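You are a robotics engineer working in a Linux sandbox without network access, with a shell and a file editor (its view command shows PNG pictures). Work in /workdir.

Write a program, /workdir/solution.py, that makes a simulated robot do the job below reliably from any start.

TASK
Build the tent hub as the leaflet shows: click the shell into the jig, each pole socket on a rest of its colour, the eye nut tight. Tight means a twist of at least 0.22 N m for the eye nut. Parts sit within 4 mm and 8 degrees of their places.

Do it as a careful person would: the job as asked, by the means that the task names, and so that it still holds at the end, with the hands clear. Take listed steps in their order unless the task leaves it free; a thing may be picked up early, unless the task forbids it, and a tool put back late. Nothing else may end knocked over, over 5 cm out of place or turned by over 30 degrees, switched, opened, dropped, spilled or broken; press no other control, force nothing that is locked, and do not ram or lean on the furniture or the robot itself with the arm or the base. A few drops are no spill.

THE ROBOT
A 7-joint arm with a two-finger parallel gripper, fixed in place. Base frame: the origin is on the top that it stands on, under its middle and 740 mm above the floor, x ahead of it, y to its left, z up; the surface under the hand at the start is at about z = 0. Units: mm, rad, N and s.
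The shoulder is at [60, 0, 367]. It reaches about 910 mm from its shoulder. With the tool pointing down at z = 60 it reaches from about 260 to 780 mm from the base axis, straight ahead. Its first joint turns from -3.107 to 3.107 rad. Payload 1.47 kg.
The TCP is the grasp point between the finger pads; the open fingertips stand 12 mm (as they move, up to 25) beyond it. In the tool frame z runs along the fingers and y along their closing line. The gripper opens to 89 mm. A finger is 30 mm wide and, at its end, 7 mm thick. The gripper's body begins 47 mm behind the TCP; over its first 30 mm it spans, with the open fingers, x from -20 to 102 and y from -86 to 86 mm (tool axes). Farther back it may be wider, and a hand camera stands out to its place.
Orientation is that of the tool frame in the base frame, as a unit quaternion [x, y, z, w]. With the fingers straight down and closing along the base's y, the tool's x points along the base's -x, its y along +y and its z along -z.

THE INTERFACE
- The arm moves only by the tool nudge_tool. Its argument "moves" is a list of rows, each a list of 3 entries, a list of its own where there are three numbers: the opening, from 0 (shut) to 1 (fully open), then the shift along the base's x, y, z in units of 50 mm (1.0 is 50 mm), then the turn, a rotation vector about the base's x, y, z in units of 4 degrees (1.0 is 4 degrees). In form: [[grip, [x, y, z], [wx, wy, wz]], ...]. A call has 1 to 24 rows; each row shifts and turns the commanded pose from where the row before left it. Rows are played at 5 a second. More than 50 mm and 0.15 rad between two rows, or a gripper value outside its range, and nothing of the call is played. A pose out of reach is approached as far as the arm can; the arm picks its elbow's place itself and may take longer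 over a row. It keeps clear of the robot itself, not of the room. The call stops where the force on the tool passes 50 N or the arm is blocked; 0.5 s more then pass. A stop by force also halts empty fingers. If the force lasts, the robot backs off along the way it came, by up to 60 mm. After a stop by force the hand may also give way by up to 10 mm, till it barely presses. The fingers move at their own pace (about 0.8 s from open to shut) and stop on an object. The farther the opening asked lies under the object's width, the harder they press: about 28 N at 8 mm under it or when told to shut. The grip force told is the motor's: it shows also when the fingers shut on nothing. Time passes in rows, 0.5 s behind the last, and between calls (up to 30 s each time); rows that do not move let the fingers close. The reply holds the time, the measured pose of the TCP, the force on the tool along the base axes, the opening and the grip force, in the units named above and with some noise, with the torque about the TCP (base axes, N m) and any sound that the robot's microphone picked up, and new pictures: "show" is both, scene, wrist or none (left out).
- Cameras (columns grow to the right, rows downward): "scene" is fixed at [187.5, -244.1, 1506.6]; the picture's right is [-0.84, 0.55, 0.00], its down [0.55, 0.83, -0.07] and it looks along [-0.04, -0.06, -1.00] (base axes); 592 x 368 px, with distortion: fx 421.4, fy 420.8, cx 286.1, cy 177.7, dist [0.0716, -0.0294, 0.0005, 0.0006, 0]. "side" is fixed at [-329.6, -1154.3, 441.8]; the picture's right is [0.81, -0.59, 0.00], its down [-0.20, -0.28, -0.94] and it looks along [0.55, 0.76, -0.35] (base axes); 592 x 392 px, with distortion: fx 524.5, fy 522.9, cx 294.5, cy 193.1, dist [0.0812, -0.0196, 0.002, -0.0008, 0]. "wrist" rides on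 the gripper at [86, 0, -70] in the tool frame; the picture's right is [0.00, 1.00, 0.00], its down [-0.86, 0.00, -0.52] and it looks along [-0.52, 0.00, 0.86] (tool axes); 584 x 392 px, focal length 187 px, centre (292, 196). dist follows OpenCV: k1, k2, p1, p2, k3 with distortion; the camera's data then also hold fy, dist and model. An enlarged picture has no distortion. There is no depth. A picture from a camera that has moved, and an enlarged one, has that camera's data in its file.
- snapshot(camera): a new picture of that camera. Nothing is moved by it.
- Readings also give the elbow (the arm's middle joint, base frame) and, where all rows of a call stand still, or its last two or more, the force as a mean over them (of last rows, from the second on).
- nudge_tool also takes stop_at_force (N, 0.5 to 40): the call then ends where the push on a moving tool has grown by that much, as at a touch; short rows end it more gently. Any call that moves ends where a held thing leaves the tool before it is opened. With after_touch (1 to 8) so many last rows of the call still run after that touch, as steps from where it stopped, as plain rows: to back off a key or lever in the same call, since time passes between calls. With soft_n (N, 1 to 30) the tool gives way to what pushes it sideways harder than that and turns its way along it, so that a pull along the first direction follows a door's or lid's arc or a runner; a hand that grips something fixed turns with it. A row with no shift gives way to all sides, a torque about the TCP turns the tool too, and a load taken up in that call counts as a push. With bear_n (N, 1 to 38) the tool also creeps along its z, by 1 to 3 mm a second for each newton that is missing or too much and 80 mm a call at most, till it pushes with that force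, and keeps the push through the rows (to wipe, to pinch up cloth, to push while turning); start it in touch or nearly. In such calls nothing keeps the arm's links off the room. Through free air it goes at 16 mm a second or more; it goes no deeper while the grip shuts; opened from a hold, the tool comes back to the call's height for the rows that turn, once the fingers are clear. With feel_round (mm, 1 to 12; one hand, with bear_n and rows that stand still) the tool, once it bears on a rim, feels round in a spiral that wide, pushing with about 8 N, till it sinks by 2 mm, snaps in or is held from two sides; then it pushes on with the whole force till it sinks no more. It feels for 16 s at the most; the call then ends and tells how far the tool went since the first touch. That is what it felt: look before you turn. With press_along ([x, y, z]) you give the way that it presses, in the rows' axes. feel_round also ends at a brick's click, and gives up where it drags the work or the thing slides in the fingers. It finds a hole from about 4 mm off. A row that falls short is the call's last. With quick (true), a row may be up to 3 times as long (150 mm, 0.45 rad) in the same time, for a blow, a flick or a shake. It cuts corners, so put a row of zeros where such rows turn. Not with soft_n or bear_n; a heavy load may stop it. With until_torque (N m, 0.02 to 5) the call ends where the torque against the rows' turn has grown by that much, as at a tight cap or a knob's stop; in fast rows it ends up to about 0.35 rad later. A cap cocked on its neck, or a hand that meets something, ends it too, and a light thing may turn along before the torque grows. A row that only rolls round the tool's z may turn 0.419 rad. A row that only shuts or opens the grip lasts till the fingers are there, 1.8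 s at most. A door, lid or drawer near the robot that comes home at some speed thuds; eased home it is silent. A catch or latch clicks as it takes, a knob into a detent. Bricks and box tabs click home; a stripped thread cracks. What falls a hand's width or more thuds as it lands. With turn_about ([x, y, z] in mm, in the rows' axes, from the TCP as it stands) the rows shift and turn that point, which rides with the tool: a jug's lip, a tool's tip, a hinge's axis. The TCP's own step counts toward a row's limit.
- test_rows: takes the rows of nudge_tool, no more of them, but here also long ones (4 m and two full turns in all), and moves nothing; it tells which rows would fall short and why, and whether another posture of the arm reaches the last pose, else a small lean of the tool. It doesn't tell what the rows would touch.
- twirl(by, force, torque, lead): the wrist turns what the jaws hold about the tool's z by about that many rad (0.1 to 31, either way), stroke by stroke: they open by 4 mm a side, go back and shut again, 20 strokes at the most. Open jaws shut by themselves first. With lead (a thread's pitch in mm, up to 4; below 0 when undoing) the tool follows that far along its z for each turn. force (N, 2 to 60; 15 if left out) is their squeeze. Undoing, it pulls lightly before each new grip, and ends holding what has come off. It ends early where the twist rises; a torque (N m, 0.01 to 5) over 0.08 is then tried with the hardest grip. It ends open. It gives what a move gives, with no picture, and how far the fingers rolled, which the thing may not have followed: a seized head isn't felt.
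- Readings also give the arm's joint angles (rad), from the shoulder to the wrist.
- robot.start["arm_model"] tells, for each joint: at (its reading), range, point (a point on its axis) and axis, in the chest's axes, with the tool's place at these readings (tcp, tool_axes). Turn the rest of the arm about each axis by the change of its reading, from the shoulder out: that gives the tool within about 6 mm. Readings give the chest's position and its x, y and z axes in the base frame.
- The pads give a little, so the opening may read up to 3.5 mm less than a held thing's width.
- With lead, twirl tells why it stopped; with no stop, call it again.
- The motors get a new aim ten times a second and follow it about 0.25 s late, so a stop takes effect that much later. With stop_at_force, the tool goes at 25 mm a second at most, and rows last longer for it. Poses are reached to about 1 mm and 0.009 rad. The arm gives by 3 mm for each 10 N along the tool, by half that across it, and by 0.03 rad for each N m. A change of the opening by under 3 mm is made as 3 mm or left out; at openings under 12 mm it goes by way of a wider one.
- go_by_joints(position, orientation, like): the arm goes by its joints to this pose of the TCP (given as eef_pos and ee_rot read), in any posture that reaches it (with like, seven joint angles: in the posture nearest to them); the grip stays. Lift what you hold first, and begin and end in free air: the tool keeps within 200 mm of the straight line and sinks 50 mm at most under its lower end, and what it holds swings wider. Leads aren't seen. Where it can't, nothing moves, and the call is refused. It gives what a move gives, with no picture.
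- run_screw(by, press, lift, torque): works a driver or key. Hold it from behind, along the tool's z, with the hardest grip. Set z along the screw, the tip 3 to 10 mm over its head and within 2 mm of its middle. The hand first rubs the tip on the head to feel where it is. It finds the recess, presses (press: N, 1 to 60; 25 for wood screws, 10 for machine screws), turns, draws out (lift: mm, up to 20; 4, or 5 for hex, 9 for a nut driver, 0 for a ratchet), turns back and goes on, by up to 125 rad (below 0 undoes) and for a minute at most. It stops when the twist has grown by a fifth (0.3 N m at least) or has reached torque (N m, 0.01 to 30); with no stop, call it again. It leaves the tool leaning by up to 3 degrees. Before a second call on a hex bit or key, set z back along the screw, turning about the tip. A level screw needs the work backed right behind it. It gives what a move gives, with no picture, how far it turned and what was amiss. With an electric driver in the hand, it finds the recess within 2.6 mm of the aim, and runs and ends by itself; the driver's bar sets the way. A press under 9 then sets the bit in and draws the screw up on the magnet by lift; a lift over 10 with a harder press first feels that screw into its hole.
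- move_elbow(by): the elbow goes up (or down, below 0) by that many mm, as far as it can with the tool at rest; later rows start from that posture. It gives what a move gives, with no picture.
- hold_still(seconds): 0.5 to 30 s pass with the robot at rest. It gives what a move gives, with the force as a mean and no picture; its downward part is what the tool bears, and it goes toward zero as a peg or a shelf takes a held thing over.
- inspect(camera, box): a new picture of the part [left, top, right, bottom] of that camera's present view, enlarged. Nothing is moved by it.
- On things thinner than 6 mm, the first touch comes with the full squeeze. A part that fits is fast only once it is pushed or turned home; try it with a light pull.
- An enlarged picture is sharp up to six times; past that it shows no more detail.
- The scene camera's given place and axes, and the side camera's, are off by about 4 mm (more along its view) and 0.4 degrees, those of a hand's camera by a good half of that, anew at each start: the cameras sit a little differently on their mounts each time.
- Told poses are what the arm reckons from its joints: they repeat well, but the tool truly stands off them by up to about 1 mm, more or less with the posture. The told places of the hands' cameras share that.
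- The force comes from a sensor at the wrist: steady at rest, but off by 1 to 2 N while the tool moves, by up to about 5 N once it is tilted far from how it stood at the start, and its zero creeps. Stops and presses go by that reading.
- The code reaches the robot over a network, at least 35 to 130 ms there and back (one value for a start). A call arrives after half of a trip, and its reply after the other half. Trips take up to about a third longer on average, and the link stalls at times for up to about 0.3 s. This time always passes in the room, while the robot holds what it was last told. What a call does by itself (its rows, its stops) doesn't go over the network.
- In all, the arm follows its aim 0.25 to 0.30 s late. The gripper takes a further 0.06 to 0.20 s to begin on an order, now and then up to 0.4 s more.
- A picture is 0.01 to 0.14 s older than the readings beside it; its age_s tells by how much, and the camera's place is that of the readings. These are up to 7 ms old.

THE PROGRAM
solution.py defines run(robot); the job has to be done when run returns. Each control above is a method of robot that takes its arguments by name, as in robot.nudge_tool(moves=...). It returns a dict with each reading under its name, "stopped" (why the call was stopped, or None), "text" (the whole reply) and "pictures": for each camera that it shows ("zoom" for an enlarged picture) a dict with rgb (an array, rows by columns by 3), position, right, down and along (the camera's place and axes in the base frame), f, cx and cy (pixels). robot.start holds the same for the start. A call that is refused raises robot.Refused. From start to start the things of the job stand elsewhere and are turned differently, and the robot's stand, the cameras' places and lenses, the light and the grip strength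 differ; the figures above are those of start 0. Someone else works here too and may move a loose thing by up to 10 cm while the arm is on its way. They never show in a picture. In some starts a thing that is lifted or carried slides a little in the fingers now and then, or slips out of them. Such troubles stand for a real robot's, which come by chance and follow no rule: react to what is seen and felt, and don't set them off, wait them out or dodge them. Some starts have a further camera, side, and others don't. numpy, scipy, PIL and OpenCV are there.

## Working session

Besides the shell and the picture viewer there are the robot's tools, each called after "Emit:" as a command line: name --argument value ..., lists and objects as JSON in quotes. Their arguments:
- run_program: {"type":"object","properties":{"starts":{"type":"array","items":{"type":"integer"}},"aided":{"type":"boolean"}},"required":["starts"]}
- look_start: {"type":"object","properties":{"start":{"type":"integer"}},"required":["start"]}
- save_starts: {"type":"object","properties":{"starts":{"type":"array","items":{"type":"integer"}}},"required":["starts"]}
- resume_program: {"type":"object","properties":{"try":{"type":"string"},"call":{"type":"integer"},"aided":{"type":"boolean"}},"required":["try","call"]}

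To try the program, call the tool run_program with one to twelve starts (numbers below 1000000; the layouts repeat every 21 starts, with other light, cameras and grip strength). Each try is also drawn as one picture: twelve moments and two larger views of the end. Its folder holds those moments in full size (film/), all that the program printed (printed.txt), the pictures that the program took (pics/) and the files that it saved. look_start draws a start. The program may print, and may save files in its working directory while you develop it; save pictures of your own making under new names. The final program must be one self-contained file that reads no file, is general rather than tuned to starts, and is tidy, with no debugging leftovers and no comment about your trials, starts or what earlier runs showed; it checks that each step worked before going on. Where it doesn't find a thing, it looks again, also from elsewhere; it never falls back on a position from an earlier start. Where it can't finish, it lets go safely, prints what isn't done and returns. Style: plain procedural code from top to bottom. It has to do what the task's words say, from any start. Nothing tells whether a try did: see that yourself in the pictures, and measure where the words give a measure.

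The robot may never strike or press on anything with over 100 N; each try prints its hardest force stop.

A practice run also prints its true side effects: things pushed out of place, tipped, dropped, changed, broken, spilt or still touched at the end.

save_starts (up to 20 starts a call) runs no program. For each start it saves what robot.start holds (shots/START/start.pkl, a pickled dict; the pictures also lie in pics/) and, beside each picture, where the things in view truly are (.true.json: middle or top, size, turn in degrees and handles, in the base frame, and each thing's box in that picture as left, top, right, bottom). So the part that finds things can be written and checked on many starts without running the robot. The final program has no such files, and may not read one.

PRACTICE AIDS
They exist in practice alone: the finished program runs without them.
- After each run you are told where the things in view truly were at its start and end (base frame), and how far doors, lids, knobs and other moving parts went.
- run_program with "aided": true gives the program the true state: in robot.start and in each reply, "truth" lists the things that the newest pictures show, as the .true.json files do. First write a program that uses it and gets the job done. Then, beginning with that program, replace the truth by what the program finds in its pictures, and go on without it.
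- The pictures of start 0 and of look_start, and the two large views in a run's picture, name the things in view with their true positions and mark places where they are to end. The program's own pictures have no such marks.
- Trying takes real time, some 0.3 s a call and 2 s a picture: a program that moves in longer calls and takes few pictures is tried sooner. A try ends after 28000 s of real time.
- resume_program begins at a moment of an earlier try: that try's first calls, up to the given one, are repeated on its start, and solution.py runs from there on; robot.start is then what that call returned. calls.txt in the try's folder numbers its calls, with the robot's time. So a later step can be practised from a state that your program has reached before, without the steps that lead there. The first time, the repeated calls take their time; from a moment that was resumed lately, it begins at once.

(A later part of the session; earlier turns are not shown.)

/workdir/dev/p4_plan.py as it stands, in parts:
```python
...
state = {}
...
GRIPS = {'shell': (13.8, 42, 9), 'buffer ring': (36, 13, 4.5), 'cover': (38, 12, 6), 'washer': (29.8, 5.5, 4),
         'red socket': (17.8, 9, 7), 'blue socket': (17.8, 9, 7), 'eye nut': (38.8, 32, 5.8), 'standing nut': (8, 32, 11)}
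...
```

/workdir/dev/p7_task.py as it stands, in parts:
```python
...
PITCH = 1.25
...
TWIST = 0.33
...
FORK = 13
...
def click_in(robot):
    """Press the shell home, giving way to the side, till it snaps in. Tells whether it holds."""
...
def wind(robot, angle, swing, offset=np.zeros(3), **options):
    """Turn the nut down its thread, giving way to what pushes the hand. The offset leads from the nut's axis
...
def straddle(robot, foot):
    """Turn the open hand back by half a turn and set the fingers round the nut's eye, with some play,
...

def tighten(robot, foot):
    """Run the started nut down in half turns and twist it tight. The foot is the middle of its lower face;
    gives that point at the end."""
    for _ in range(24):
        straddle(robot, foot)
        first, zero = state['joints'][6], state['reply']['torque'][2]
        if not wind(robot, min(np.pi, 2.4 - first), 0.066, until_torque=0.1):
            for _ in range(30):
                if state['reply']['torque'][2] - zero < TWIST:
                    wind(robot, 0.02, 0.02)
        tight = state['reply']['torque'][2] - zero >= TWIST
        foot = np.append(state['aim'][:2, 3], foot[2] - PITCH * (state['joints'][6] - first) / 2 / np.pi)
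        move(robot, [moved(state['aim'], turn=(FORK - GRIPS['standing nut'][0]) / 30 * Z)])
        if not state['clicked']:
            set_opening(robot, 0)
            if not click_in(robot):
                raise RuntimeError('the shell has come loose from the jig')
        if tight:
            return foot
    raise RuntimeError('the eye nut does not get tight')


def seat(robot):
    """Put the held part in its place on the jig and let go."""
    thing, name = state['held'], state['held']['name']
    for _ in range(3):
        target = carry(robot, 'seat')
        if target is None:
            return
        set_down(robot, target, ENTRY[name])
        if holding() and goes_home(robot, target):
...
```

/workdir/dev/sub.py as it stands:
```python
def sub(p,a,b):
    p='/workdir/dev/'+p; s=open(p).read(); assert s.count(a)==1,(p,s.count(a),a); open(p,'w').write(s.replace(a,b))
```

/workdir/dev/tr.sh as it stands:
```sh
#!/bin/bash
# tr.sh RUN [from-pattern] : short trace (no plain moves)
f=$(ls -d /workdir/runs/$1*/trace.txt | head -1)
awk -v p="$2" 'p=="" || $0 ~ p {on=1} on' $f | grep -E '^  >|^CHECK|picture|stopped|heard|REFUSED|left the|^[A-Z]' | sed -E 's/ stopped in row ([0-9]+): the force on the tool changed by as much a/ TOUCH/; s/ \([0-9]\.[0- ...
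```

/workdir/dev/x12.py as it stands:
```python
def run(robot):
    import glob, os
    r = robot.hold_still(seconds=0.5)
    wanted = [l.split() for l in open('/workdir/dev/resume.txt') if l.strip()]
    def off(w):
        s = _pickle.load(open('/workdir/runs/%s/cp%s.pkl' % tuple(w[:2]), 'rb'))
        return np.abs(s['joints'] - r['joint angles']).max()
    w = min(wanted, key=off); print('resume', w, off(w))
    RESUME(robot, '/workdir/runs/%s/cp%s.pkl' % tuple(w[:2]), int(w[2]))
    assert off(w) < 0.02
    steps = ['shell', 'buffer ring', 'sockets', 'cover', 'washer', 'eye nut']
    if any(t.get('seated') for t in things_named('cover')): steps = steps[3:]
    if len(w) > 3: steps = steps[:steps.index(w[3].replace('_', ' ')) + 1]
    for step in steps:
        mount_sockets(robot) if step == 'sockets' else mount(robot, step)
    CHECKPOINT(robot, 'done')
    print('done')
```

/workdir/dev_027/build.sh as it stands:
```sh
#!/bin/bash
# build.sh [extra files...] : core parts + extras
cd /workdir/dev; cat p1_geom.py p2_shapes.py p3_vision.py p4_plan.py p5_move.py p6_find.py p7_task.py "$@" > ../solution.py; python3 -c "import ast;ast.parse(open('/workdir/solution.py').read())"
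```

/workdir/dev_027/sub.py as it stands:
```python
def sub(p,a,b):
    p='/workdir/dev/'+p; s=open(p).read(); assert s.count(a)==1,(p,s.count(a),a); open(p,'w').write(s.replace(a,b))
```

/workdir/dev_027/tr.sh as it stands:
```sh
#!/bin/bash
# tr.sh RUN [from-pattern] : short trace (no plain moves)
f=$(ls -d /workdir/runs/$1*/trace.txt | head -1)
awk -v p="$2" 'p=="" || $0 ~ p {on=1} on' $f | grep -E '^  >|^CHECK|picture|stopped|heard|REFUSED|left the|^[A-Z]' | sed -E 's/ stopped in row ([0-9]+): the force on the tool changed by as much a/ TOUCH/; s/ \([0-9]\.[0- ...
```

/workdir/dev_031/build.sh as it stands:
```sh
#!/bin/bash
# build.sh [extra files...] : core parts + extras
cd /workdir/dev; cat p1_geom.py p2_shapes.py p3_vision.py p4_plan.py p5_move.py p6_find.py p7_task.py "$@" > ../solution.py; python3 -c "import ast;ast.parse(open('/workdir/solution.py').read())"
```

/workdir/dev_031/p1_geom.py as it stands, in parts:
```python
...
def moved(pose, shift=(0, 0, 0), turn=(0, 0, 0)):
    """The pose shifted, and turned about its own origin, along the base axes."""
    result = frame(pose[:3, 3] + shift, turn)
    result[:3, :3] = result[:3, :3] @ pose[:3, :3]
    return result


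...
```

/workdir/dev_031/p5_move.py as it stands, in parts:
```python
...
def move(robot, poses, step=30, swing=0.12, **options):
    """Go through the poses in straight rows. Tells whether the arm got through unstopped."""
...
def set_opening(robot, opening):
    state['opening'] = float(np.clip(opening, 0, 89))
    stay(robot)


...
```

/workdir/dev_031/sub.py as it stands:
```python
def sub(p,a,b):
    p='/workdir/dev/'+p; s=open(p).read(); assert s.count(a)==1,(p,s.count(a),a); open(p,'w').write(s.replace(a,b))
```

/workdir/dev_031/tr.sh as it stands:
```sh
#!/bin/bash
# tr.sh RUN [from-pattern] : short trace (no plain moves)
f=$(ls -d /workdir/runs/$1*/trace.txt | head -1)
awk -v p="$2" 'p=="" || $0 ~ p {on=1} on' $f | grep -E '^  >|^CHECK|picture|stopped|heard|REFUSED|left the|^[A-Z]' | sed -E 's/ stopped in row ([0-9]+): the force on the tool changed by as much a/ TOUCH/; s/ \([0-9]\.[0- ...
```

Emit:
resume_program --try "033_start25" --call 258

```text
start 25: the program ran to its end; ended at 830 s after 178 calls; force stops 0; side effects: none; picture: runs/035_start25/film.png
truly, at the start (base frame, mm): buffer ring middle [456.0, 136.0, 9.0], turned 1.0 degrees; blue pole socket middle [572.0, -583.0, 9.0], turned 152.0 degrees; blue pole socket middle [484.0, -422.0, 9.0], turned -111.0 degrees; blue pole socket middle [666.0, -199.0, 9.0], turned 70.0 degrees; blue pole socket middle [733.0, -250.0, 9.0], turned -130.0 degrees; red pole socket middle [580.0, -491.0, 9.0], turned -23.0 degrees; red pole socket middle [571.0, -327.0, 9.0], turned -117.0 degrees; hub cover middle [225.0, -102.0, 9.0], turned 21.0 degrees; thick washer middle [557.0, -59.0, 4.0], turned -97.0 degrees; hub shell middle [397.0, 24.0, 33.0], turned -128.0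 degrees; eye nut middle [351.0, -154.0, 9.0], turned 122.0 degrees; leaflet middle [204.0, -413.0, 133.0], turned 133.0 degrees
truly, at the end (base frame, mm): buffer ring middle [466.0, -241.0, 26.0], turned -120.0 degrees; blue pole socket middle [418.0, -191.0, 26.0], turned 135.0 degrees; blue pole socket middle [449.0, -309.0, 26.0], turned -105.0 degrees; blue pole socket middle [515.0, -290.0, 26.0], turned -45.0 degrees; blue pole socket middle [399.0, -259.0, 26.0], turned -165.0 degrees; red pole socket middle [533.0, -223.0, 26.0], turned 15.0 degrees; red pole socket middle [485.0, -175.0, 26.0], turned 75.0 degrees; hub cover middle [467.0, -241.0, 45.0], turned 7.0 degrees; thick washer middle [467.0, -240.0, 58.0], turned -127.0 degrees; hub shell middle [467.0, -241.0, 38.0], turned -165.0 degrees; eye nut middle [467.0, -241.0, 88.0], turned -86.0 degrees; leaflet middle [204.0, -413.0, 133.0], turned 133.0 degrees; socket rest middle [672.0, -439.0, 9.0], turned 135.0 degrees
resume ['033_start25', '257', '258'] 0.0
done
```

```bash
cd /workdir; sed -i 's/off(w) < 0.02/off(w) < 0.06/' dev/x12.py; dev/build.sh x12.py hooks.py; W=130 dev/tr.sh 035_start25 | head -24; n=$(grep -n '> set_down' runs/035_start25/trace.txt | tail -1 | cut -d: -f1); sed -n "$((n)),$((n+34))p" runs/035_start25/trace.txt | sed -E "s/\{'until_torque': 0.1\}/UT/; s/mean force.*//" | cut -c1-100; echo ...; tail -32 runs/035_start25/trace.txt | sed -E "s/\{'until_torque': 0.1\}/UT/; s/mean force.*//" | cut -c1-110
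```

```text
  > plan_pick eye nut stand cost inf False op None
  > plan_pick eye nut shift cost inf False op None
CHECKPOINT handle eye nut call 260
[p0]   > refit eye nut q 0.44 [ 329.7 -167.7   15. ] tilt 76.1 yaw 29.4 moved [ 0.4 -1.4 -0. ]
  > plan_pick eye nut shift cost inf False op None
  > plan_push eye nut ('[ 357.2 -140.7   31.7] tilt 18.0 yaw -91.7', array([ 312., -140.,   32.]))
  > plan_pick eye nut stand cost 7.7 [ 329.7 -149.9   30. ] tilt 40.0 yaw 29.4 op 50.8
CHECKPOINT handle eye nut call 269
  > plan_pick eye nut stand cost 7.7 [ 329.7 -149.9   30. ] tilt 40.0 yaw 29.4 op 50.8
[p1]   > refit eye nut q 0.54 [ 287.5 -169.4   15. ] tilt 76.0 yaw 34.0 moved [-11.   -1.8   0. ]
  > plan_pick eye nut stand cost 6.0 [ 317.2 -149.3   30. ] tilt 40.0 yaw 34.0 op 50.8
  > pick eye nut stand True
[p2]   > examine_held eye nut True [-18.4   0.   35.6] change [-1.2  0.   0.9] turn [ 0.   0.1 -0. ] q [0.54 0.58 0.58 0.34]
285 nudge 7 {'stop_at_force': 4} t505 [439.2 127.5  35.5] F [-1.0, -1.6, 1.3] T 0.06 w 38.8 27.3  TOUCH 
  > set_down left -0.3 part [457.3 136.2   0.9] tilt 5.8 yaw 120.1 target [456.6 135.9   1.3] tilt 6.0 yaw 120.0
  > plan_pick eye nut seat cost 1.5 [457.4 136.2  46.1] tilt 0.0 yaw -59.9 op 20
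CHECKPOINT handle eye nut call 287
  > plan_pick eye nut seat cost 1.5 [457.4 136.2  46.1] tilt 0.0 yaw -59.9 op 20
[p3]   > refit eye nut q 0.45 [457.9 136.7  -0. ] tilt 0.0 yaw 119.7 moved [ 0.5  0.5 -0. ]
  > plan_pick eye nut seat cost -0.0 [457.9 136.7  46.1] tilt 0.0 yaw -60.3 op 20
  > pick eye nut seat True
[p4]   > examine_held eye nut True [-0.1  0.  46.2] change [-0. -0. -0.] turn [-0. -0.  0.] q [0.57 0.57 0.58 0.55]
303 nudge 10 {'stop_at_force': 4} t535 [ 466.6 -240.2  115.4] F [-0.6, 0.6, -0.1] T 0.03 w 8.2 28.0  TOUCH 
  > set_down left 7.7 part [ 467.  -241.9   69.1] tilt 0.2 yaw -60.3 target [ 467.5 -242.4   61.4] tilt 0.0 yaw -60.2
  > set_down left 7.7 part [ 467.  -241.9   69.1] tilt 0.2 yaw -60.3 target [ 467.5 -242.4   61.4] t
304 nudge 1  t536 [ 466.6 -240.2  115.4] F [-2.6, 2.7, 3.1] T 0.02 w 8.2 27.9   
305 nudge 5 {'until_torque': 0.15} t537 [ 466.7 -240.2  115.2] F [-0.5, 0.4, -0.2] T 0.02 w 8.2 27.4
306 nudge 5 {'until_torque': 0.15} t539 [ 466.9 -240.3  115.1] F [-1.0, 0.6, 2.7] T 0.03 w 8.2 27.8 
307 nudge 5 {'until_torque': 0.15} t541 [ 466.9 -240.5  114.9] F [0.1, 0.3, 0.1] T 0.01 w 8.2 28.2  
308 nudge 5 {'until_torque': 0.15} t542 [ 466.8 -240.6  114.8] F [-0.3, 1.2, 3.1] T 0.04 w 8.2 27.6 
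309 nudge 5 {'until_torque': 0.15} t544 [ 466.6 -240.6  114.7] F [0.9, 0.6, 0.4] T 0.0 w 8.2 28.2   
310 nudge 5 {'until_torque': 0.15} t546 [ 466.4 -240.5  114.5] F [0.7, -2.2, 2.0] T 0.01 w 8.2 27.9 
311 nudge 5 {'until_torque': 0.15} t547 [ 466.4 -240.4  114.4] F [0.3, -0.6, 0.3] T 0.0 w 8.2 27.9  
312 nudge 4  t549 [ 466.4 -240.5  114.4] F [1.1, -0.1, -7.5] T -0.03 w 8.2 27.8   
313 nudge 1  t550 [ 466.4 -240.6  114.4] F [-1.7, 2.9, -3.1] T -0.01 w 8.2 28.8   
314 nudge 1  t552 [ 466.6 -240.1  114.9] F [-0.2, 0.2, -0.3] T 0.01 w 52.0 0.2   
315 nudge 24  t557 [ 466.9 -240.8  115.3] F [-0.2, 0.1, -0.3] T 0.0 w 52.0 0.1   
316 nudge 1  t558 [ 466.9 -240.6  115. ] F [-0.2, 0.0, -0.3] T 0.01 w 52.0 0.1   
317 nudge 1  t560 [ 467.2 -241.1  115.1] F [-0.1, 0.1, -0.2] T 0.01 w 12.9 0.1   
318 nudge 12 UT t564 [ 467.4 -240.7  114.5] F [-0.3, 1.5, -0.2] T 0.03 w 13.3 1.0   
319 nudge 12 UT t567 [ 467.2 -241.   114.4] F [-0.1, 0.1, -0.1] T 0.04 w 13.3 2.3   
320 nudge 12 UT t570 [ 466.8 -241.   114.2] F [-0.5, 0.3, -0.3] T 0.04 w 13.3 1.2   
321 nudge 12 UT t573 [ 467.  -240.2  113.4] F [-0.5, 0.3, -0.3] T 0.05 w 13.3 1.0   
322 nudge 2  t574 [ 467.1 -240.5  113.4] F [0.0, 0.1, -0.4] T 0.0 w 12.9 0.0   
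323 nudge 1  t575 [ 466.3 -240.9  113.3] F [0.0, 0.1, -0.3] T 0.0 w 52.0 0.0   
324 nudge 24  t581 [ 466.4 -241.   114.6] F [-0.1, 0.3, -0.2] T -0.01 w 52.0 0.1   
325 nudge 1  t582 [ 466.3 -240.7  114.2] F [-0.1, 0.1, -0.1] T 0.0 w 52.0 0.1   
326 nudge 1  t583 [ 466.3 -240.8  114.2] F [-0.1, 0.1, -0.1] T 0.0 w 12.9 0.1   
327 nudge 12 UT t587 [ 466.3 -240.2  114. ] F [-0.2, 0.7, -0.1] T 0.03 w 13.3 0.9   
328 nudge 12 UT t590 [ 466.5 -240.1  113.7] F [-0.2, 0.4, 0.0] T 0.04 w 13.3 1.4   
329 nudge 12 UT t593 [ 466.7 -240.   113.6] F [-0.1, 0.2, -0.3] T 0.05 w 13.3 1.1   
330 nudge 12 UT t596 [ 467.2 -240.3  112.8] F [0.0, -0.1, -0.1] T 0.04 w 13.3 1.3   
331 nudge 2  t597 [ 467.2 -240.6  112.7] F [-0.1, 0.1, -0.2] T 0.01 w 12.9 0.1   
332 nudge 1  t598 [ 467.2 -240.6  112.6] F [-0.1, 0.1, -0.3] T 0.01 w 52.0 0.0   
333 nudge 24  t604 [ 467.4 -240.6  114.6] F [-0.2, 0.1, -0.3] T 0.01 w 52.0 0.0   
334 nudge 1  t605 [ 466.7 -240.3  113.7] F [0.0, 0.1, -0.3] T 0.01 w 52.0 0.1   
335 nudge 1  t606 [ 466.7 -240.4  113.7] F [0.1, 0.1, -0.4] T 0.01 w 12.9 0.1   
336 nudge 12 UT t609 [ 466.7 -240.4  113.6] F [0.1, 0.2, -0.1] T 0.04 w 13.3 1.5   
337 nudge 12 UT t612 [ 466.9 -240.6  113. ] F [-0.1, 0.0, 0.6] T 0.04 w 13.3 1.2   
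...
407 nudge 12 UT t786 [ 466.6 -240.5  109.1] F [-0.1, 0.4, -0.2] T 0.04 w 13.3 0.7   
408 nudge 12 UT t790 [ 466.8 -240.   108.2] F [0.8, -0.2, -1.1] T 0.04 w 13.3 0.8   
409 nudge 12 UT t793 [ 467.  -240.4  108. ] F [0.5, -2.0, 0.8] T 0.04 w 13.3 0.8   
410 nudge 2  t794 [ 466.5 -239.8  107.7] F [0.0, 0.4, -0.3] T 0.0 w 12.9 0.1   
411 nudge 1  t795 [ 466.6 -239.8  107.6] F [0.0, 0.3, -0.4] T 0.0 w 52.0 0.0   
412 nudge 24  t801 [ 466.6 -240.4  109.2] F [0.0, 0.1, -0.4] T 0.0 w 52.0 0.1   
413 nudge 1  t801 [ 466.8 -240.1  108.8] F [0.0, 0.2, -0.4] T 0.01 w 52.0 0.1   
414 nudge 1  t803 [ 466.8 -240.1  108.9] F [-0.1, 0.2, -0.4] T 0.01 w 12.9 0.0   
415 nudge 12 UT t806 [ 466.9 -240.4  108.9] F [0.2, 0.0, 0.0] T 0.04 w 13.3 1.8   
416 nudge 12 UT t809 [ 466.7 -239.8  108.6] F [0.0, 0.1, -0.3] T 0.13 w 9.5 5.6  stopped in row 11: the torque
417 nudge 1  t810 [ 466.7 -239.8  108.6] F [-0.1, 0.1, -0.4] T 0.15 w 9.9 6.1   
418 nudge 1  t811 [ 466.7 -239.8  108.6] F [-0.9, 0.8, 2.1] T 0.17 w 9.9 6.6   
419 nudge 1  t812 [ 466.7 -239.9  108.6] F [-0.9, 0.9, 2.4] T 0.18 w 10.5 6.3   
420 nudge 1  t813 [ 466.7 -239.8  108.6] F [1.4, -2.0, -0.4] T 0.21 w 10.5 7.0   
421 nudge 1  t814 [ 466.7 -239.8  108.6] F [-0.8, 0.0, 2.4] T 0.22 w 10.9 7.5   
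422 nudge 1  t815 [ 466.7 -239.8  108.6] F [-1.0, 0.1, 2.6] T 0.22 w 10.9 8.6   
423 nudge 1  t816 [ 466.6 -239.8  108.6] F [2.1, 0.2, -0.3] T 0.22 w 11.2 9.0   
424 nudge 1  t816 [ 466.6 -239.8  108.6] F [0.3, 0.7, 2.3] T 0.23 w 11.2 8.8   
425 nudge 1  t817 [ 466.6 -239.7  108.6] F [0.0, 0.7, 2.5] T 0.25 w 11.2 9.6   
426 nudge 1  t818 [ 466.6 -239.7  108.6] F [0.6, 0.2, 0.2] T 0.27 w 11.6 9.2   
427 nudge 1  t819 [ 466.6 -239.7  108.6] F [-0.5, 1.1, 2.4] T 0.27 w 11.6 10.0   
428 nudge 1  t820 [ 466.6 -239.6  108.6] F [0.4, 0.3, 0.0] T 0.31 w 11.9 10.8   
429 nudge 1  t821 [ 466.6 -239.6  108.6] F [-0.7, 0.9, 2.2] T 0.31 w 11.9 11.9   
430 nudge 1  t822 [ 467.  -239.2  108.1] F [-0.3, 0.3, -0.3] T 0.01 w 13.3 0.1  stopped in row 1: the held thi
431 nudge 1  t823 [ 466.8 -239.2  108.2] F [-0.4, 0.0, -0.2] T 0.02 w 13.3 0.9   
432 nudge 1  t824 [ 466.8 -239.2  107.7] F [-0.8, 0.2, 1.4] T 0.06 w 13.9 1.8   
433 nudge 1  t825 [ 466.7 -238.4  107.5] F [-0.2, 0.7, -0.1] T 0.64 w 9.5 27.2   
434 nudge 2  t827 [ 466.3 -239.4  107.4] F [0.1, 0.3, -0.3] T 0.0 w 12.9 0.1   
  > tighten end [ 467.2 -240.6   62.4] (0.4s)
435 nudge 1  t828 [ 466.3 -239.4  107.4] F [-0.1, 0.3, -0.3] T 0.0 w 52.0 0.1   
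436 nudge 5  t830 [ 466.3 -239.7  164.9] F [0.0, 0.4, -0.3] T 0.01 w 52.0 0.0   
CHECKPOINT done call 436
```

Emit:
resume_program --try "031_start35" --call 265

```text
start 35: the program ran to its end; ended at 831 s after 203 calls; force stops 0; side effects: none; picture: runs/036_start35/film.png
truly, at the start (base frame, mm): buffer ring middle [724.0, -282.0, 9.0], turned -167.0 degrees; blue pole socket middle [103.0, 261.0, 13.0], turned -56.0 degrees; blue pole socket middle [367.0, 130.0, 9.0], turned 60.0 degrees; blue pole socket middle [325.0, 231.0, 9.0], turned 106.0 degrees; blue pole socket middle [289.0, 357.0, 9.0], turned 118.0 degrees; red pole socket middle [246.0, -51.0, 9.0], turned 55.0 degrees; red pole socket middle [213.0, 72.0, 17.0], turned 40.0 degrees; hub cover middle [565.0, -374.0, 9.0], turned -142.0 degrees; thick washer middle [630.0, -234.0, 4.0], turned -97.0 degrees; hub shell middle [366.0, -267.0, 33.0], turned -106.0 degrees; eye nut middle [853.0, -186.0, 9.0], turned -155.0 degrees; leaflet middle [681.0, 60.0, 133.0], turned -38.0 degrees; socket rest middle [178.0, 121.0, 9.0], turned -50.0 degrees
truly, at the end (base frame, mm): blue pole socket middle [470.0, 26.0, 26.0], turned 75.0 degrees; blue pole socket middle [500.0, -91.0, 26.0], turned -45.0 degrees; blue pole socket middle [519.0, -24.0, 26.0], turned 15.0 degrees; blue pole socket middle [404.0, 6.0, 26.0], turned 135.0 degrees; red pole socket middle [434.0, -108.0, 26.0], turned -105.0 degrees; red pole socket middle [385.0, -60.0, 26.0], turned -165.0 degrees; hub cover middle [453.0, -42.0, 45.0], turned -113.0 degrees; thick washer middle [453.0, -42.0, 58.0], turned -82.0 degrees; hub shell middle [453.0, -42.0, 38.0], turned -45.0 degrees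; eye nut middle [453.0, -42.0, 88.0], turned 120.0 degrees; leaflet middle [681.0, 60.0, 133.0], turned -38.0 degrees; socket rest middle [178.0, 121.0, 9.0], turned -50.0 degrees
resume ['031_start35', '268', '265'] 0.025999999999999995
done
```

```bash
cd /workdir; W=150 dev/tr.sh 036_start35 | grep -E 'push|refit|pick .* (True|False)|heard' | head -14; tail -28 runs/036_start35/trace.txt | sed -E "s/\{'until_torque': 0.1\}/UT/; s/mean force.*//" | cut -c1-110; awk '/until_torque.: 0.1}/ {for(i=1;i<=NF;i++) if($i=="w") printf "%s/%s ", $(i+1), $(i+2)}' runs/03[56]*/trace.txt
```

```text
  > plan_pick eye nut stand cost inf False op None
  > plan_pick eye nut shift cost inf False op None
[p0]   > refit eye nut q 0.64 [ 862.2 -210.7   15.1] tilt 75.8 yaw 114.6 moved [-1.6  1.  -0. ]
  > plan_pick eye nut shift cost inf False op None
  > plan_push eye nut ('[ 847.1 -179.6   33.9] tilt 36.0 yaw 6.9', array([ 803., -187.,   34.]))
  > plan_pick eye nut stand cost inf False op None
  > plan_pick eye nut shift cost inf False op None
[p1]   > refit eye nut q 0.40 [ 825.6 -212.5   15. ] tilt 76.0 yaw 124.3 moved [-5.5  3.7 -0.1]
  > plan_pick eye nut shift cost inf False op None
  > plan_push eye nut ('[ 806.5 -187.9   33.2] tilt 36.0 yaw 19.0', array([ 764., -203.,   33.]))
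  > plan_pick eye nut stand cost inf False op None
[p2]   > refit eye nut q 0.65 [ 792.  -223.1   15.3] tilt 77.5 yaw 127.4 moved [-3.9 -0.2  0.3]
  > pick eye nut shift True
[p4]   > refit eye nut q 0.54 [ 565.6 -321.3   13.2] tilt 76.0 yaw 151.8 moved [2.3 0.3 0. ]
443 nudge 11 UT t797 [452.5 -42.8 108.3] F [0.2, -0.7, 0.3] T 0.02 w 13.3 0.2   
444 nudge 2  t798 [452.3 -42.9 107.9] F [-0.2, -0.2, 0.1] T 0.01 w 12.9 0.1   
445 nudge 1  t800 [452.3 -42.9 107.9] F [-0.1, 0.0, 0.4] T 0.0 w 52.1 0.1   
446 nudge 24  t805 [451.9 -42.5 108.9] F [0.1, 0.2, -0.3] T 0.01 w 52.1 0.2   
447 nudge 1  t806 [451.9 -42.5 108.7] F [-0.4, -0.1, 0.1] T 0.0 w 52.1 0.1   
448 nudge 1  t807 [451.9 -42.5 108.6] F [-0.1, -0.2, 0.1] T 0.0 w 12.9 0.1   
449 nudge 12 UT t811 [452.  -42.6 108.6] F [-0.5, 0.2, 0.4] T 0.03 w 13.3 1.6   
450 nudge 12 UT t814 [452.3 -43.3 108.2] F [-0.2, -0.3, -0.1] T 0.02 w 12.2 1.0  stopped in row 12: the torque
451 nudge 1  t815 [452.6 -42.8 108.2] F [-0.3, -0.2, 0.1] T 0.01 w 13.3 0.1   
452 nudge 1  t816 [452.6 -42.8 108.1] F [-0.1, 0.0, 0.1] T 0.0 w 13.3 0.0   
453 nudge 1  t817 [452.6 -42.8 108.1] F [-0.2, 0.0, 0.1] T 0.01 w 13.3 0.1   
454 nudge 1  t818 [452.8 -42.9 107.6] F [0.0, -0.1, 0.5] T 0.01 w 13.3 0.0   
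455 nudge 1  t818 [452.8 -42.9 107.6] F [0.1, -0.1, 0.1] T 0.01 w 13.3 0.1   
456 nudge 1  t819 [452.8 -43.1 107.1] F [0.1, 0.0, 0.2] T 0.01 w 13.3 0.0   
457 nudge 1  t820 [452.8 -43.  107.1] F [0.1, -0.3, 0.3] T 0.02 w 13.3 0.0   
458 nudge 1  t821 [452.7 -43.  105.8] F [0.2, 0.1, 0.5] T 0.01 w 13.3 0.0   
459 nudge 1  t821 [452.7 -42.9 105.7] F [0.2, 0.4, 0.7] T 0.01 w 13.3 0.6   
460 nudge 1  t822 [452.8 -42.9 105.7] F [0.2, -0.2, 0.6] T 0.04 w 14.1 1.0   
461 nudge 1  t824 [453.  -43.4 105.7] F [0.6, -2.0, 0.0] T 0.22 w 12.2 7.7   
462 nudge 1  t824 [453.  -43.4 105.7] F [0.8, -1.3, 0.1] T 0.23 w 12.2 8.2   
463 nudge 1  t825 [453.  -43.4 105.7] F [-0.9, -1.1, 3.0] T 0.25 w 12.5 9.3   
464 nudge 1  t826 [453.  -43.4 105.7] F [0.1, -1.0, 0.2] T 0.25 w 12.5 9.7   
465 nudge 1  t827 [453.  -43.5 105.7] F [-0.9, -0.9, 3.1] T 0.34 w 12.9 10.0   
466 nudge 2  t828 [452.3 -44.3 105.2] F [-0.4, -0.4, -0.1] T 0.0 w 12.9 0.1  stopped in row 2: the held thing 
  > tighten end [452.8 -45.3  62. ] (0.6s)
467 nudge 1  t829 [452.4 -43.9 105.1] F [-0.2, -0.4, -0.2] T 0.0 w 51.7 0.1   
468 nudge 5  t831 [451.8 -44.7 163.4] F [-0.3, -0.1, -0.1] T 0.01 w 51.7 0.1   
CHECKPOINT done call 468
13.3/1.0 13.3/2.3 13.3/1.2 13.3/1.0 13.3/0.9 13.3/1.4 13.3/1.1 13.3/1.3 13.3/1.5 13.3/1.2 13.3/1.5 13.3/1.1 13.3/1.2 13.3/1.0 13.3/1.4 13.3/0.8 13.3/1.2 13.3/1.2 13.3/1.0 13.3/0.3 13.3/1.3 13.3/1.0 13.3/1.2 13.3/1.6 13.3/1.1 13.3/1.8 13.3/1.0 13.3/1.1 13.3/1.4 13.3/1.1 13.3/0.4 13.3/0.8 13.3/1.6 13.3/1.3 13.3/1.1 13.3/1.0 13.3/0.6 13.3/1.2 13.3/1.3 13.3/0.9 13.3/0.7 13.3/0.8 13.3/0.8 13.3/1.8 9.5/5.6 13.3/0.5 13.3/1.3 13.3/1.1 13.3/0.8 13.3/1.6 13.3/1.9 13.3/0.3 13.3/1.2 13.3/1.5 13.3/0.8 13.3/1.9 13.3/1.1 13.3/0.2 13.3/1.5 13.3/1.4 13.3/2.1 13.3/1.1 13.7/1.2 13.3/1.2 13.3/1.5 13.3/0.7 13.3/1.1 13.3/0.8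 13.3/0.7 13.3/1.1 13.3/1.6 13.3/1.2 13.3/1.0 13.3/1.1 13.3/0.9 13.3/1.5 13.3/0.6 13.3/1.4 12.9/0.5 13.3/0.5 13.3/1.6 13.3/1.5 13.3/0.9 13.7/1.0 13.3/1.2 13.3/0.8 13.3/0.8 13.3/0.2 13.3/1.6 12.2/1.0 
```

```bash
cd /workdir/dev; python3 - <<'E'
import sys; sys.path.insert(0,'/workdir/dev')
from sub import sub
s=open('p7_task.py').read()
a=s.index('def tighten('); b=s.index('def seat(')
s=s[:a]+'''def tighten(robot, foot):
    """Run the started nut down in half turns, then grip it and twist it tight. The foot is the middle of its
    lower face; gives that point at the end."""
    for _ in range(24):
        straddle(robot, foot)
        first, zero = state['joints'][6], state['reply']['torque'][2]
        free = wind(robot, 2 - first, 0.066, until_torque=0.1)
        move(robot, [moved(state['aim'], turn=(FORK - GRIPS['standing nut'][0]) / 30 * Z)])
        if not (free and state['clicked']):
            set_opening(robot, 0)
        if not (state['clicked'] or click_in(robot)):
            raise RuntimeError('the shell has come loose from the jig')
        for _ in range(0 if free else 45):
            if state['reply']['torque'][2] - zero < TWIST:
                wind(robot, 0.02, 0.02)
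        foot = np.append(state['aim'][:2, 3], foot[2] - PITCH * (state['joints'][6] - first) / 2 / np.pi)
        if state['reply']['torque'][2] - zero >= TWIST and state['clicked']:
            return foot
    raise RuntimeError('the eye nut does not get tight')


'''+s[b:]
open('p7_task.py','w').write(s)
E
grep -n 'CHECKPOINT' ../runs/036_start35/trace.txt ../runs/035_start25/trace.txt
```

```text
../runs/036_start35/trace.txt:5:CHECKPOINT handle eye nut call 267
../runs/036_start35/trace.txt:21:CHECKPOINT handle eye nut call 277
../runs/036_start35/trace.txt:36:CHECKPOINT handle eye nut call 286
../runs/036_start35/trace.txt:61:CHECKPOINT handle eye nut call 303
../runs/036_start35/trace.txt:86:CHECKPOINT handle eye nut call 320
../runs/036_start35/trace.txt:242:CHECKPOINT done call 468
../runs/035_start25/trace.txt:5:CHECKPOINT handle eye nut call 260
../runs/035_start25/trace.txt:19:CHECKPOINT handle eye nut call 269
../runs/035_start25/trace.txt:45:CHECKPOINT handle eye nut call 287
../runs/035_start25/trace.txt:202:CHECKPOINT done call 436
```

```bash
cd /workdir/dev; python3 - <<'E'
import sys; sys.path.insert(0,'/workdir/dev')
from sub import sub
sub('p7_task.py','''        if not (state['clicked'] or click_in(robot)):
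            raise RuntimeError('the shell has come loose from the jig')
        for _ in range(0 if free else 45):
            if state['reply']['torque'][2] - zero < TWIST:
                wind(robot, 0.02, 0.02)
''','''        for _ in range(0 if free else 45):
            if state['reply']['torque'][2] - zero < TWIST:
                wind(robot, 0.02, 0.02)
        tight = state['reply']['torque'][2] - zero >= TWIST
        if not (state['clicked'] or click_in(robot)):
            raise RuntimeError('the shell has come loose from the jig')
''')
sub('p7_task.py',"        if state['reply']['torque'][2] - zero >= TWIST and state['clicked']:\n","        if tight:\n")
E
./build.sh p8_run.py hooks.py
```

```text
(no output)
```

Emit:
run_program --starts '[32,36,37,38,40,26,51,39]'

```text
start 32: the program ran to its end; ended at 930 s after 441 calls; force stops 0; side effects: none; picture: runs/037_start32/film.png
truly, at the start (base frame, mm): buffer ring middle [766.0, -94.0, 9.0], turned -110.0 degrees; blue pole socket middle [314.0, 301.0, 9.0], turned -60.0 degrees; blue pole socket middle [279.0, -161.0, 9.0], turned -127.0 degrees; blue pole socket middle [283.0, -18.0, 9.0], turned -111.0 degrees; blue pole socket middle [259.0, 139.0, 17.0], turned 45.0 degrees; red pole socket middle [108.0, 318.0, 9.0], turned -159.0 degrees; red pole socket middle [524.0, 131.0, 9.0], turned -22.0 degrees; hub cover middle [432.0, -377.0, 9.0], turned 47.0 degrees; thick washer middle [539.0, -280.0, 4.0], turned 170.0 degrees; hub shell middle [662.0, -216.0, 33.0], turned -76.0 degrees; eye nut middle [373.0, -230.0, 9.0], turned 64.0 degrees
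truly, at the end (base frame, mm): buffer ring middle [453.0, -42.0, 26.0], turned -79.0 degrees; blue pole socket middle [403.0, 6.0, 26.0], turned 135.0 degrees; blue pole socket middle [503.0, -92.0, 26.0], turned -45.0 degrees; blue pole socket middle [470.0, 26.0, 26.0], turned 75.0 degrees; blue pole socket middle [519.0, -24.0, 26.0], turned 15.0 degrees; red pole socket middle [385.0, -61.0, 26.0], turned -165.0 degrees; red pole socket middle [436.0, -108.0, 26.0], turned -105.0 degrees; hub cover middle [453.0, -42.0, 45.0], turned 92.0 degrees; thick washer middle [453.0, -42.0, 58.0], turned -160.0 degrees; hub shell middle [453.0, -42.0, 38.0], turned -45.0 degrees; eye nut middle [453.0, -42.0, 88.0], turned -62.0 degrees; leaflet middle [684.0, 186.0, 133.0], turned -46.0 degrees; socket rest middle [247.0, 156.0, 9.0], turned -45.0 degrees
The tent hub is built and the eye nut is tight.

start 36: the program ran to its end; ended at 878 s after 436 calls; force stops 0; side effects: none; picture: runs/037_start36/film.png
truly, at the start (base frame, mm): buffer ring middle [465.0, -538.0, 9.0], turned 19.0 degrees; blue pole socket middle [440.0, -47.0, 9.0], turned 58.0 degrees; blue pole socket middle [385.0, -143.0, 9.0], turned -25.0 degrees; blue pole socket middle [467.0, 93.0, 9.0], turned 102.0 degrees; blue pole socket middle [252.0, 25.0, 17.0], turned 26.0 degrees; red pole socket middle [422.0, 233.0, 9.0], turned 12.0 degrees; red pole socket middle [81.0, -222.0, 9.0], turned -78.0 degrees; hub cover middle [99.0, -630.0, 9.0], turned -147.0 degrees; thick washer middle [396.0, -499.0, 4.0], turned 134.0 degrees; hub shell middle [393.0, -405.0, 33.0], turned -94.0 degrees; eye nut middle [413.0, -702.0, 9.0], turned -103.0 degrees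; leaflet middle [609.0, -177.0, 133.0], turned -91.0 degrees
truly, at the end (base frame, mm): buffer ring middle [290.0, -250.0, 26.0], turned 34.0 degrees; blue pole socket middle [349.0, -284.0, 26.0], turned -30.0 degrees; blue pole socket middle [290.0, -182.0, 26.0], turned 90.0 degrees; blue pole socket middle [349.0, -216.0, 26.0], turned 30.0 degrees; blue pole socket middle [290.0, -319.0, 26.0], turned -90.0 degrees; red pole socket middle [230.0, -285.0, 26.0], turned -150.0 degrees; red pole socket middle [231.0, -216.0, 26.0], turned 150.0 degrees; hub cover middle [290.0, -251.0, 45.0], turned -102.0 degrees; thick washer middle [290.0, -251.0, 58.0], turned 135.0 degrees; hub shell middle [290.0, -250.0, 38.0], turned -90.0 degrees; eye nut middle [290.0, -250.0, 88.0], turned 87.0 degrees; leaflet middle [609.0, -177.0, 133.0], turned -91.0 degrees; socket rest middle [247.0, 45.0, 9.0], turned -64.0 degrees
The tent hub is built and the eye nut is tight.

start 37: the program ran to its end; ended at 795 s after 395 calls; force stops 0; side effects: none; picture: runs/037_start37/film.png
truly, at the start (base frame, mm): buffer ring middle [626.0, -297.0, 9.0], turned -95.0 degrees; blue pole socket middle [261.0, -71.0, 9.0], turned 115.0 degrees; blue pole socket middle [386.0, 11.0, 17.0], turned 45.0 degrees; blue pole socket middle [482.0, 90.0, 9.0], turned -117.0 degrees; blue pole socket middle [330.0, 68.0, 17.0], turned 45.0 degrees; red pole socket middle [336.0, -226.0, 9.0], turned -107.0 degrees; red pole socket middle [409.0, 170.0, 9.0], turned -126.0 degrees; hub cover middle [798.0, -217.0, 9.0], turned 37.0 degrees; thick washer middle [754.0, -413.0, 4.0], turned 44.0 degrees; hub shell middle [433.0, -321.0, 33.0], turned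 -69.0 degrees; eye nut middle [657.0, -367.0, 9.0], turned 146.0 degrees; leaflet middle [710.0, 123.0, 133.0], turned -50.0 degrees; socket rest middle [318.0, 85.0, 9.0], turned -45.0 degrees
truly, at the end (base frame, mm): buffer ring middle [524.0, -113.0, 26.0], turned -79.0 degrees; blue pole socket middle [573.0, -163.0, 26.0], turned -45.0 degrees; blue pole socket middle [542.0, -46.0, 26.0], turned 75.0 degrees; blue pole socket middle [475.0, -65.0, 26.0], turned 135.0 degrees; blue pole socket middle [591.0, -95.0, 26.0], turned 15.0 degrees; red pole socket middle [506.0, -180.0, 26.0], turned -105.0 degrees; red pole socket middle [457.0, -131.0, 26.0], turned -165.0 degrees; hub cover middle [524.0, -113.0, 45.0], turned 21.0 degrees; thick washer middle [524.0, -114.0, 58.0], turned 59.0 degrees; hub shell middle [523.0, -113.0, 38.0], turned -45.0 degrees; eye nut middle [523.0, -113.0, 88.0], turned -63.0 degrees; leaflet middle [710.0, 123.0, 133.0], turned -50.0 degrees; socket rest middle [318.0, 85.0, 9.0], turned -45.0 degrees
The tent hub is built and the eye nut is tight.

start 38: the program ran to its end; ended at 846 s after 414 calls; force stops 0; side effects: hub nut on the floor; picture: runs/037_start38/film.png
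truly, at the start (base frame, mm): buffer ring middle [773.0, -347.0, 9.0], turned -124.0 degrees; blue pole socket middle [185.0, 254.0, 9.0], turned 75.0 degrees; blue pole socket middle [380.0, 17.0, 17.0], turned 64.0 degrees; blue pole socket middle [482.0, 95.0, 9.0], turned 10.0 degrees; blue pole socket middle [379.0, -89.0, 9.0], turned 59.0 degrees; red pole socket middle [236.0, 87.0, 17.0], turned 64.0 degrees; red pole socket middle [303.0, 17.0, 17.0], turned -89.0 degrees; hub cover middle [824.0, -237.0, 9.0], turned 19.0 degrees; thick washer middle [389.0, -333.0, 4.0], turned 31.0 degrees; hub shell middle [678.0, -284.0, 33.0], turned 46.0 degrees; eye nut middle [387.0, -234.0, 9.0], turned 153.0 degrees; socket rest middle [292.0, 64.0, 9.0], turned -26.0 degrees; leaflet middle [705.0, 124.0, 133.0], turned -43.0 degrees
truly, at the end (base frame, mm): buffer ring middle [523.0, -113.0, 26.0], turned -106.0 degrees; blue pole socket middle [590.0, -96.0, 26.0], turned 15.0 degrees; blue pole socket middle [541.0, -47.0, 26.0], turned 75.0 degrees; blue pole socket middle [572.0, -162.0, 26.0], turned -45.0 degrees; blue pole socket middle [476.0, -64.0, 26.0], turned 135.0 degrees; red pole socket middle [458.0, -131.0, 26.0], turned -165.0 degrees; red pole socket middle [506.0, -180.0, 26.0], turned -105.0 degrees; hub cover middle [524.0, -113.0, 45.0], turned 18.0 degrees; thick washer middle [524.0, -113.0, 58.0], turned 60.0 degrees; hub shell middle [523.0, -113.0, 38.0], turned 75.0 degrees; eye nut middle [-117.0, -941.0, -731.0], turned 22.0 degrees
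Stopped: the eye nut was not found. Not done: eye nut.

start 40: the program ran to its end; ended at 296 s after 125 calls; force stops 0; side effects: none; picture: runs/037_start40/film.png
truly, at the start (base frame, mm): buffer ring middle [279.0, -208.0, 9.0], turned -148.0 degrees; blue pole socket middle [181.0, -7.0, 9.0], turned 132.0 degrees; blue pole socket middle [373.0, 137.0, 9.0], turned -37.0 degrees; blue pole socket middle [302.0, 318.0, 9.0], turned -3.0 degrees; blue pole socket middle [261.0, 235.0, 9.0], turned 114.0 degrees; red pole socket middle [186.0, -71.0, 9.0], turned -80.0 degrees; red pole socket middle [524.0, 20.0, 9.0], turned 100.0 degrees; hub cover middle [632.0, -341.0, 9.0], turned 179.0 degrees; thick washer middle [369.0, -253.0, 4.0], turned -2.0 degrees; hub shell middle [525.0, -197.0, 33.0], turned 105.0 degrees; eye nut middle [384.0, -351.0, 9.0], turned -9.0 degrees; leaflet middle [636.0, 124.0, 133.0], turned -46.0 degrees
truly, at the end (base frame, mm): buffer ring middle [382.0, -43.0, 26.0], turned -89.0 degrees; blue pole socket middle [182.0, -6.0, 9.0], turned 132.0 degrees; blue pole socket middle [373.0, 137.0, 9.0], turned -37.0 degrees; blue pole socket middle [302.0, 318.0, 9.0], turned -3.0 degrees; blue pole socket middle [261.0, 235.0, 9.0], turned 114.0 degrees; red pole socket middle [186.0, -70.0, 9.0], turned -80.0 degrees; red pole socket middle [364.0, -110.0, 26.0], turned -105.0 degrees; hub cover middle [632.0, -341.0, 9.0], turned 179.0 degrees; thick washer middle [369.0, -253.0, 4.0], turned -2.0 degrees; hub shell middle [382.0, -42.0, 38.0], turned 135.0 degrees; eye nut middle [384.0, -351.0, 9.0], turned -9.0 degrees; socket rest middle [177.0, 156.0, 9.0], turned -45.0 degrees
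Stopped: the red socket could not be set down. Not done: sockets, cover, washer, eye nut.

start 26: the program ran to its end; ended at 1036 s after 526 calls; force stops 0; side effects: none; picture: runs/037_start26/film.png
truly, at the start (base frame, mm): buffer ring middle [11.0, -530.0, 9.0], turned -178.0 degrees; blue pole socket middle [395.0, 121.0, 17.0], turned -128.0 degrees; blue pole socket middle [644.0, 53.0, 9.0], turned -23.0 degrees; blue pole socket middle [417.0, -162.0, 9.0], turned 81.0 degrees; blue pole socket middle [532.0, 73.0, 9.0], turned -126.0 degrees; red pole socket middle [173.0, -4.0, 9.0], turned 21.0 degrees; red pole socket middle [338.0, 71.0, 17.0], turned -34.0 degrees; hub cover middle [-142.0, -423.0, 9.0], turned -13.0 degrees; thick washer middle [290.0, -330.0, 4.0], turned 69.0 degrees; hub shell middle [10.0, -252.0, 33.0], turned -83.0 degrees; eye nut middle [180.0, -438.0, 9.0], turned -74.0 degrees; leaflet middle [490.0, -354.0, 133.0], turned -131.0 degrees
truly, at the end (base frame, mm): buffer ring middle [241.0, -170.0, 26.0], turned -120.0 degrees; blue pole socket middle [308.0, -187.0, 26.0], turned -16.0 degrees; blue pole socket middle [259.0, -237.0, 26.0], turned -75.0 degrees; blue pole socket middle [289.0, -121.0, 26.0], turned 44.0 degrees; blue pole socket middle [192.0, -219.0, 26.0], turned -135.0 degrees; red pole socket middle [223.0, -105.0, 26.0], turned 104.0 degrees; red pole socket middle [173.0, -153.0, 26.0], turned 165.0 degrees; hub cover middle [241.0, -170.0, 45.0], turned 62.0 degrees; thick washer middle [240.0, -170.0, 58.0], turned 84.0 degrees; hub shell middle [240.0, -170.0, 38.0], turned -13.0 degrees; eye nut middle [240.0, -170.0, 88.0], turned 90.0 degrees; leaflet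 middle [490.0, -354.0, 133.0], turned -131.0 degrees; socket rest middle [375.0, 118.0, 9.0], turned -124.0 degrees
The tent hub is built and the eye nut is tight.

start 51: the program ran to its end; ended at 933 s after 486 calls; force stops 0; side effects: none; picture: runs/037_start51/film.png
truly, at the start (base frame, mm): buffer ring middle [804.0, -174.0, 9.0], turned 3.0 degrees; blue pole socket middle [314.0, -102.0, 9.0], turned 178.0 degrees; blue pole socket middle [423.0, -23.0, 9.0], turned -123.0 degrees; blue pole socket middle [301.0, 96.0, 17.0], turned 45.0 degrees; blue pole socket middle [502.0, 105.0, 9.0], turned 38.0 degrees; red pole socket middle [403.0, 271.0, 9.0], turned -134.0 degrees; red pole socket middle [402.0, 140.0, 9.0], turned -15.0 degrees; hub cover middle [724.0, -312.0, 9.0], turned 144.0 degrees; thick washer middle [456.0, -280.0, 4.0], turned 48.0 degrees; hub shell middle [559.0, -441.0, 33.0], turned 85.0 degrees; eye nut middle [726.0, -86.0, 9.0], turned 26.0 degrees; leaflet middle [762.0, 101.0, 133.0], turned -44.0 degrees; socket rest middle [318.0, 85.0, 9.0], turned -45.0 degrees
truly, at the end (base frame, mm): buffer ring middle [523.0, -113.0, 26.0], turned -11.0 degrees; blue pole socket middle [474.0, -63.0, 26.0], turned 135.0 degrees; blue pole socket middle [542.0, -45.0, 26.0], turned 75.0 degrees; blue pole socket middle [571.0, -161.0, 26.0], turned -45.0 degrees; blue pole socket middle [591.0, -95.0, 26.0], turned 15.0 degrees; red pole socket middle [456.0, -130.0, 26.0], turned -165.0 degrees; red pole socket middle [506.0, -179.0, 26.0], turned -105.0 degrees; hub cover middle [524.0, -113.0, 45.0], turned 157.0 degrees; thick washer middle [524.0, -113.0, 58.0], turned 63.0 degrees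; hub shell middle [523.0, -113.0, 38.0], turned 135.0 degrees; eye nut middle [523.0, -113.0, 88.0], turned 118.0 degrees; leaflet middle [762.0, 101.0, 133.0], turned -44.0 degrees; socket rest middle [318.0, 85.0, 9.0], turned -45.0 degrees
The tent hub is built and the eye nut is tight.

start 39: the program ran to its end; ended at 406 s after 189 calls; force stops 0; side effects: none; picture: runs/037_start39/film.png
truly, at the start (base frame, mm): buffer ring middle [381.0, 453.0, 9.0], turned -174.0 degrees; blue pole socket middle [167.0, 244.0, 9.0], turned -74.0 degrees; blue pole socket middle [207.0, 56.0, 9.0], turned -25.0 degrees; blue pole socket middle [160.0, 402.0, 9.0], turned -127.0 degrees; blue pole socket middle [41.0, 427.0, 9.0], turned 143.0 degrees; red pole socket middle [-46.0, 278.0, 17.0], turned 88.0 degrees; red pole socket middle [74.0, 275.0, 17.0], turned 88.0 degrees; hub cover middle [716.0, 363.0, 9.0], turned 84.0 degrees; thick washer middle [553.0, 245.0, 4.0], turned -54.0 degrees; hub shell middle [518.0, 402.0, 33.0], turned -130.0 degrees; eye nut middle [680.0, 221.0, 9.0], turned -83.0 degrees
truly, at the end (base frame, mm): buffer ring middle [300.0, 290.0, 26.0], turned 172.0 degrees; blue pole socket middle [175.0, 198.0, 9.0], turned -71.0 degrees; blue pole socket middle [335.0, 349.0, 26.0], turned 60.0 degrees; blue pole socket middle [231.0, 289.0, 26.0], turned 180.0 degrees; blue pole socket middle [266.0, 349.0, 26.0], turned 120.0 degrees; red pole socket middle [267.0, 230.0, 26.0], turned -120.0 degrees; red pole socket middle [335.0, 231.0, 26.0], turned -60.0 degrees; hub cover middle [716.0, 363.0, 9.0], turned 84.0 degrees; thick washer middle [553.0, 245.0, 4.0], turned -54.0 degrees; hub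 shell middle [300.0, 290.0, 38.0], turned -120.0 degrees; eye nut middle [680.0, 221.0, 9.0], turned -83.0 degrees; socket rest middle [14.0, 281.0, 9.0], turned -2.0 degrees
Stopped: the blue socket could not be set down. Not done: sockets, cover, washer, eye nut.
```

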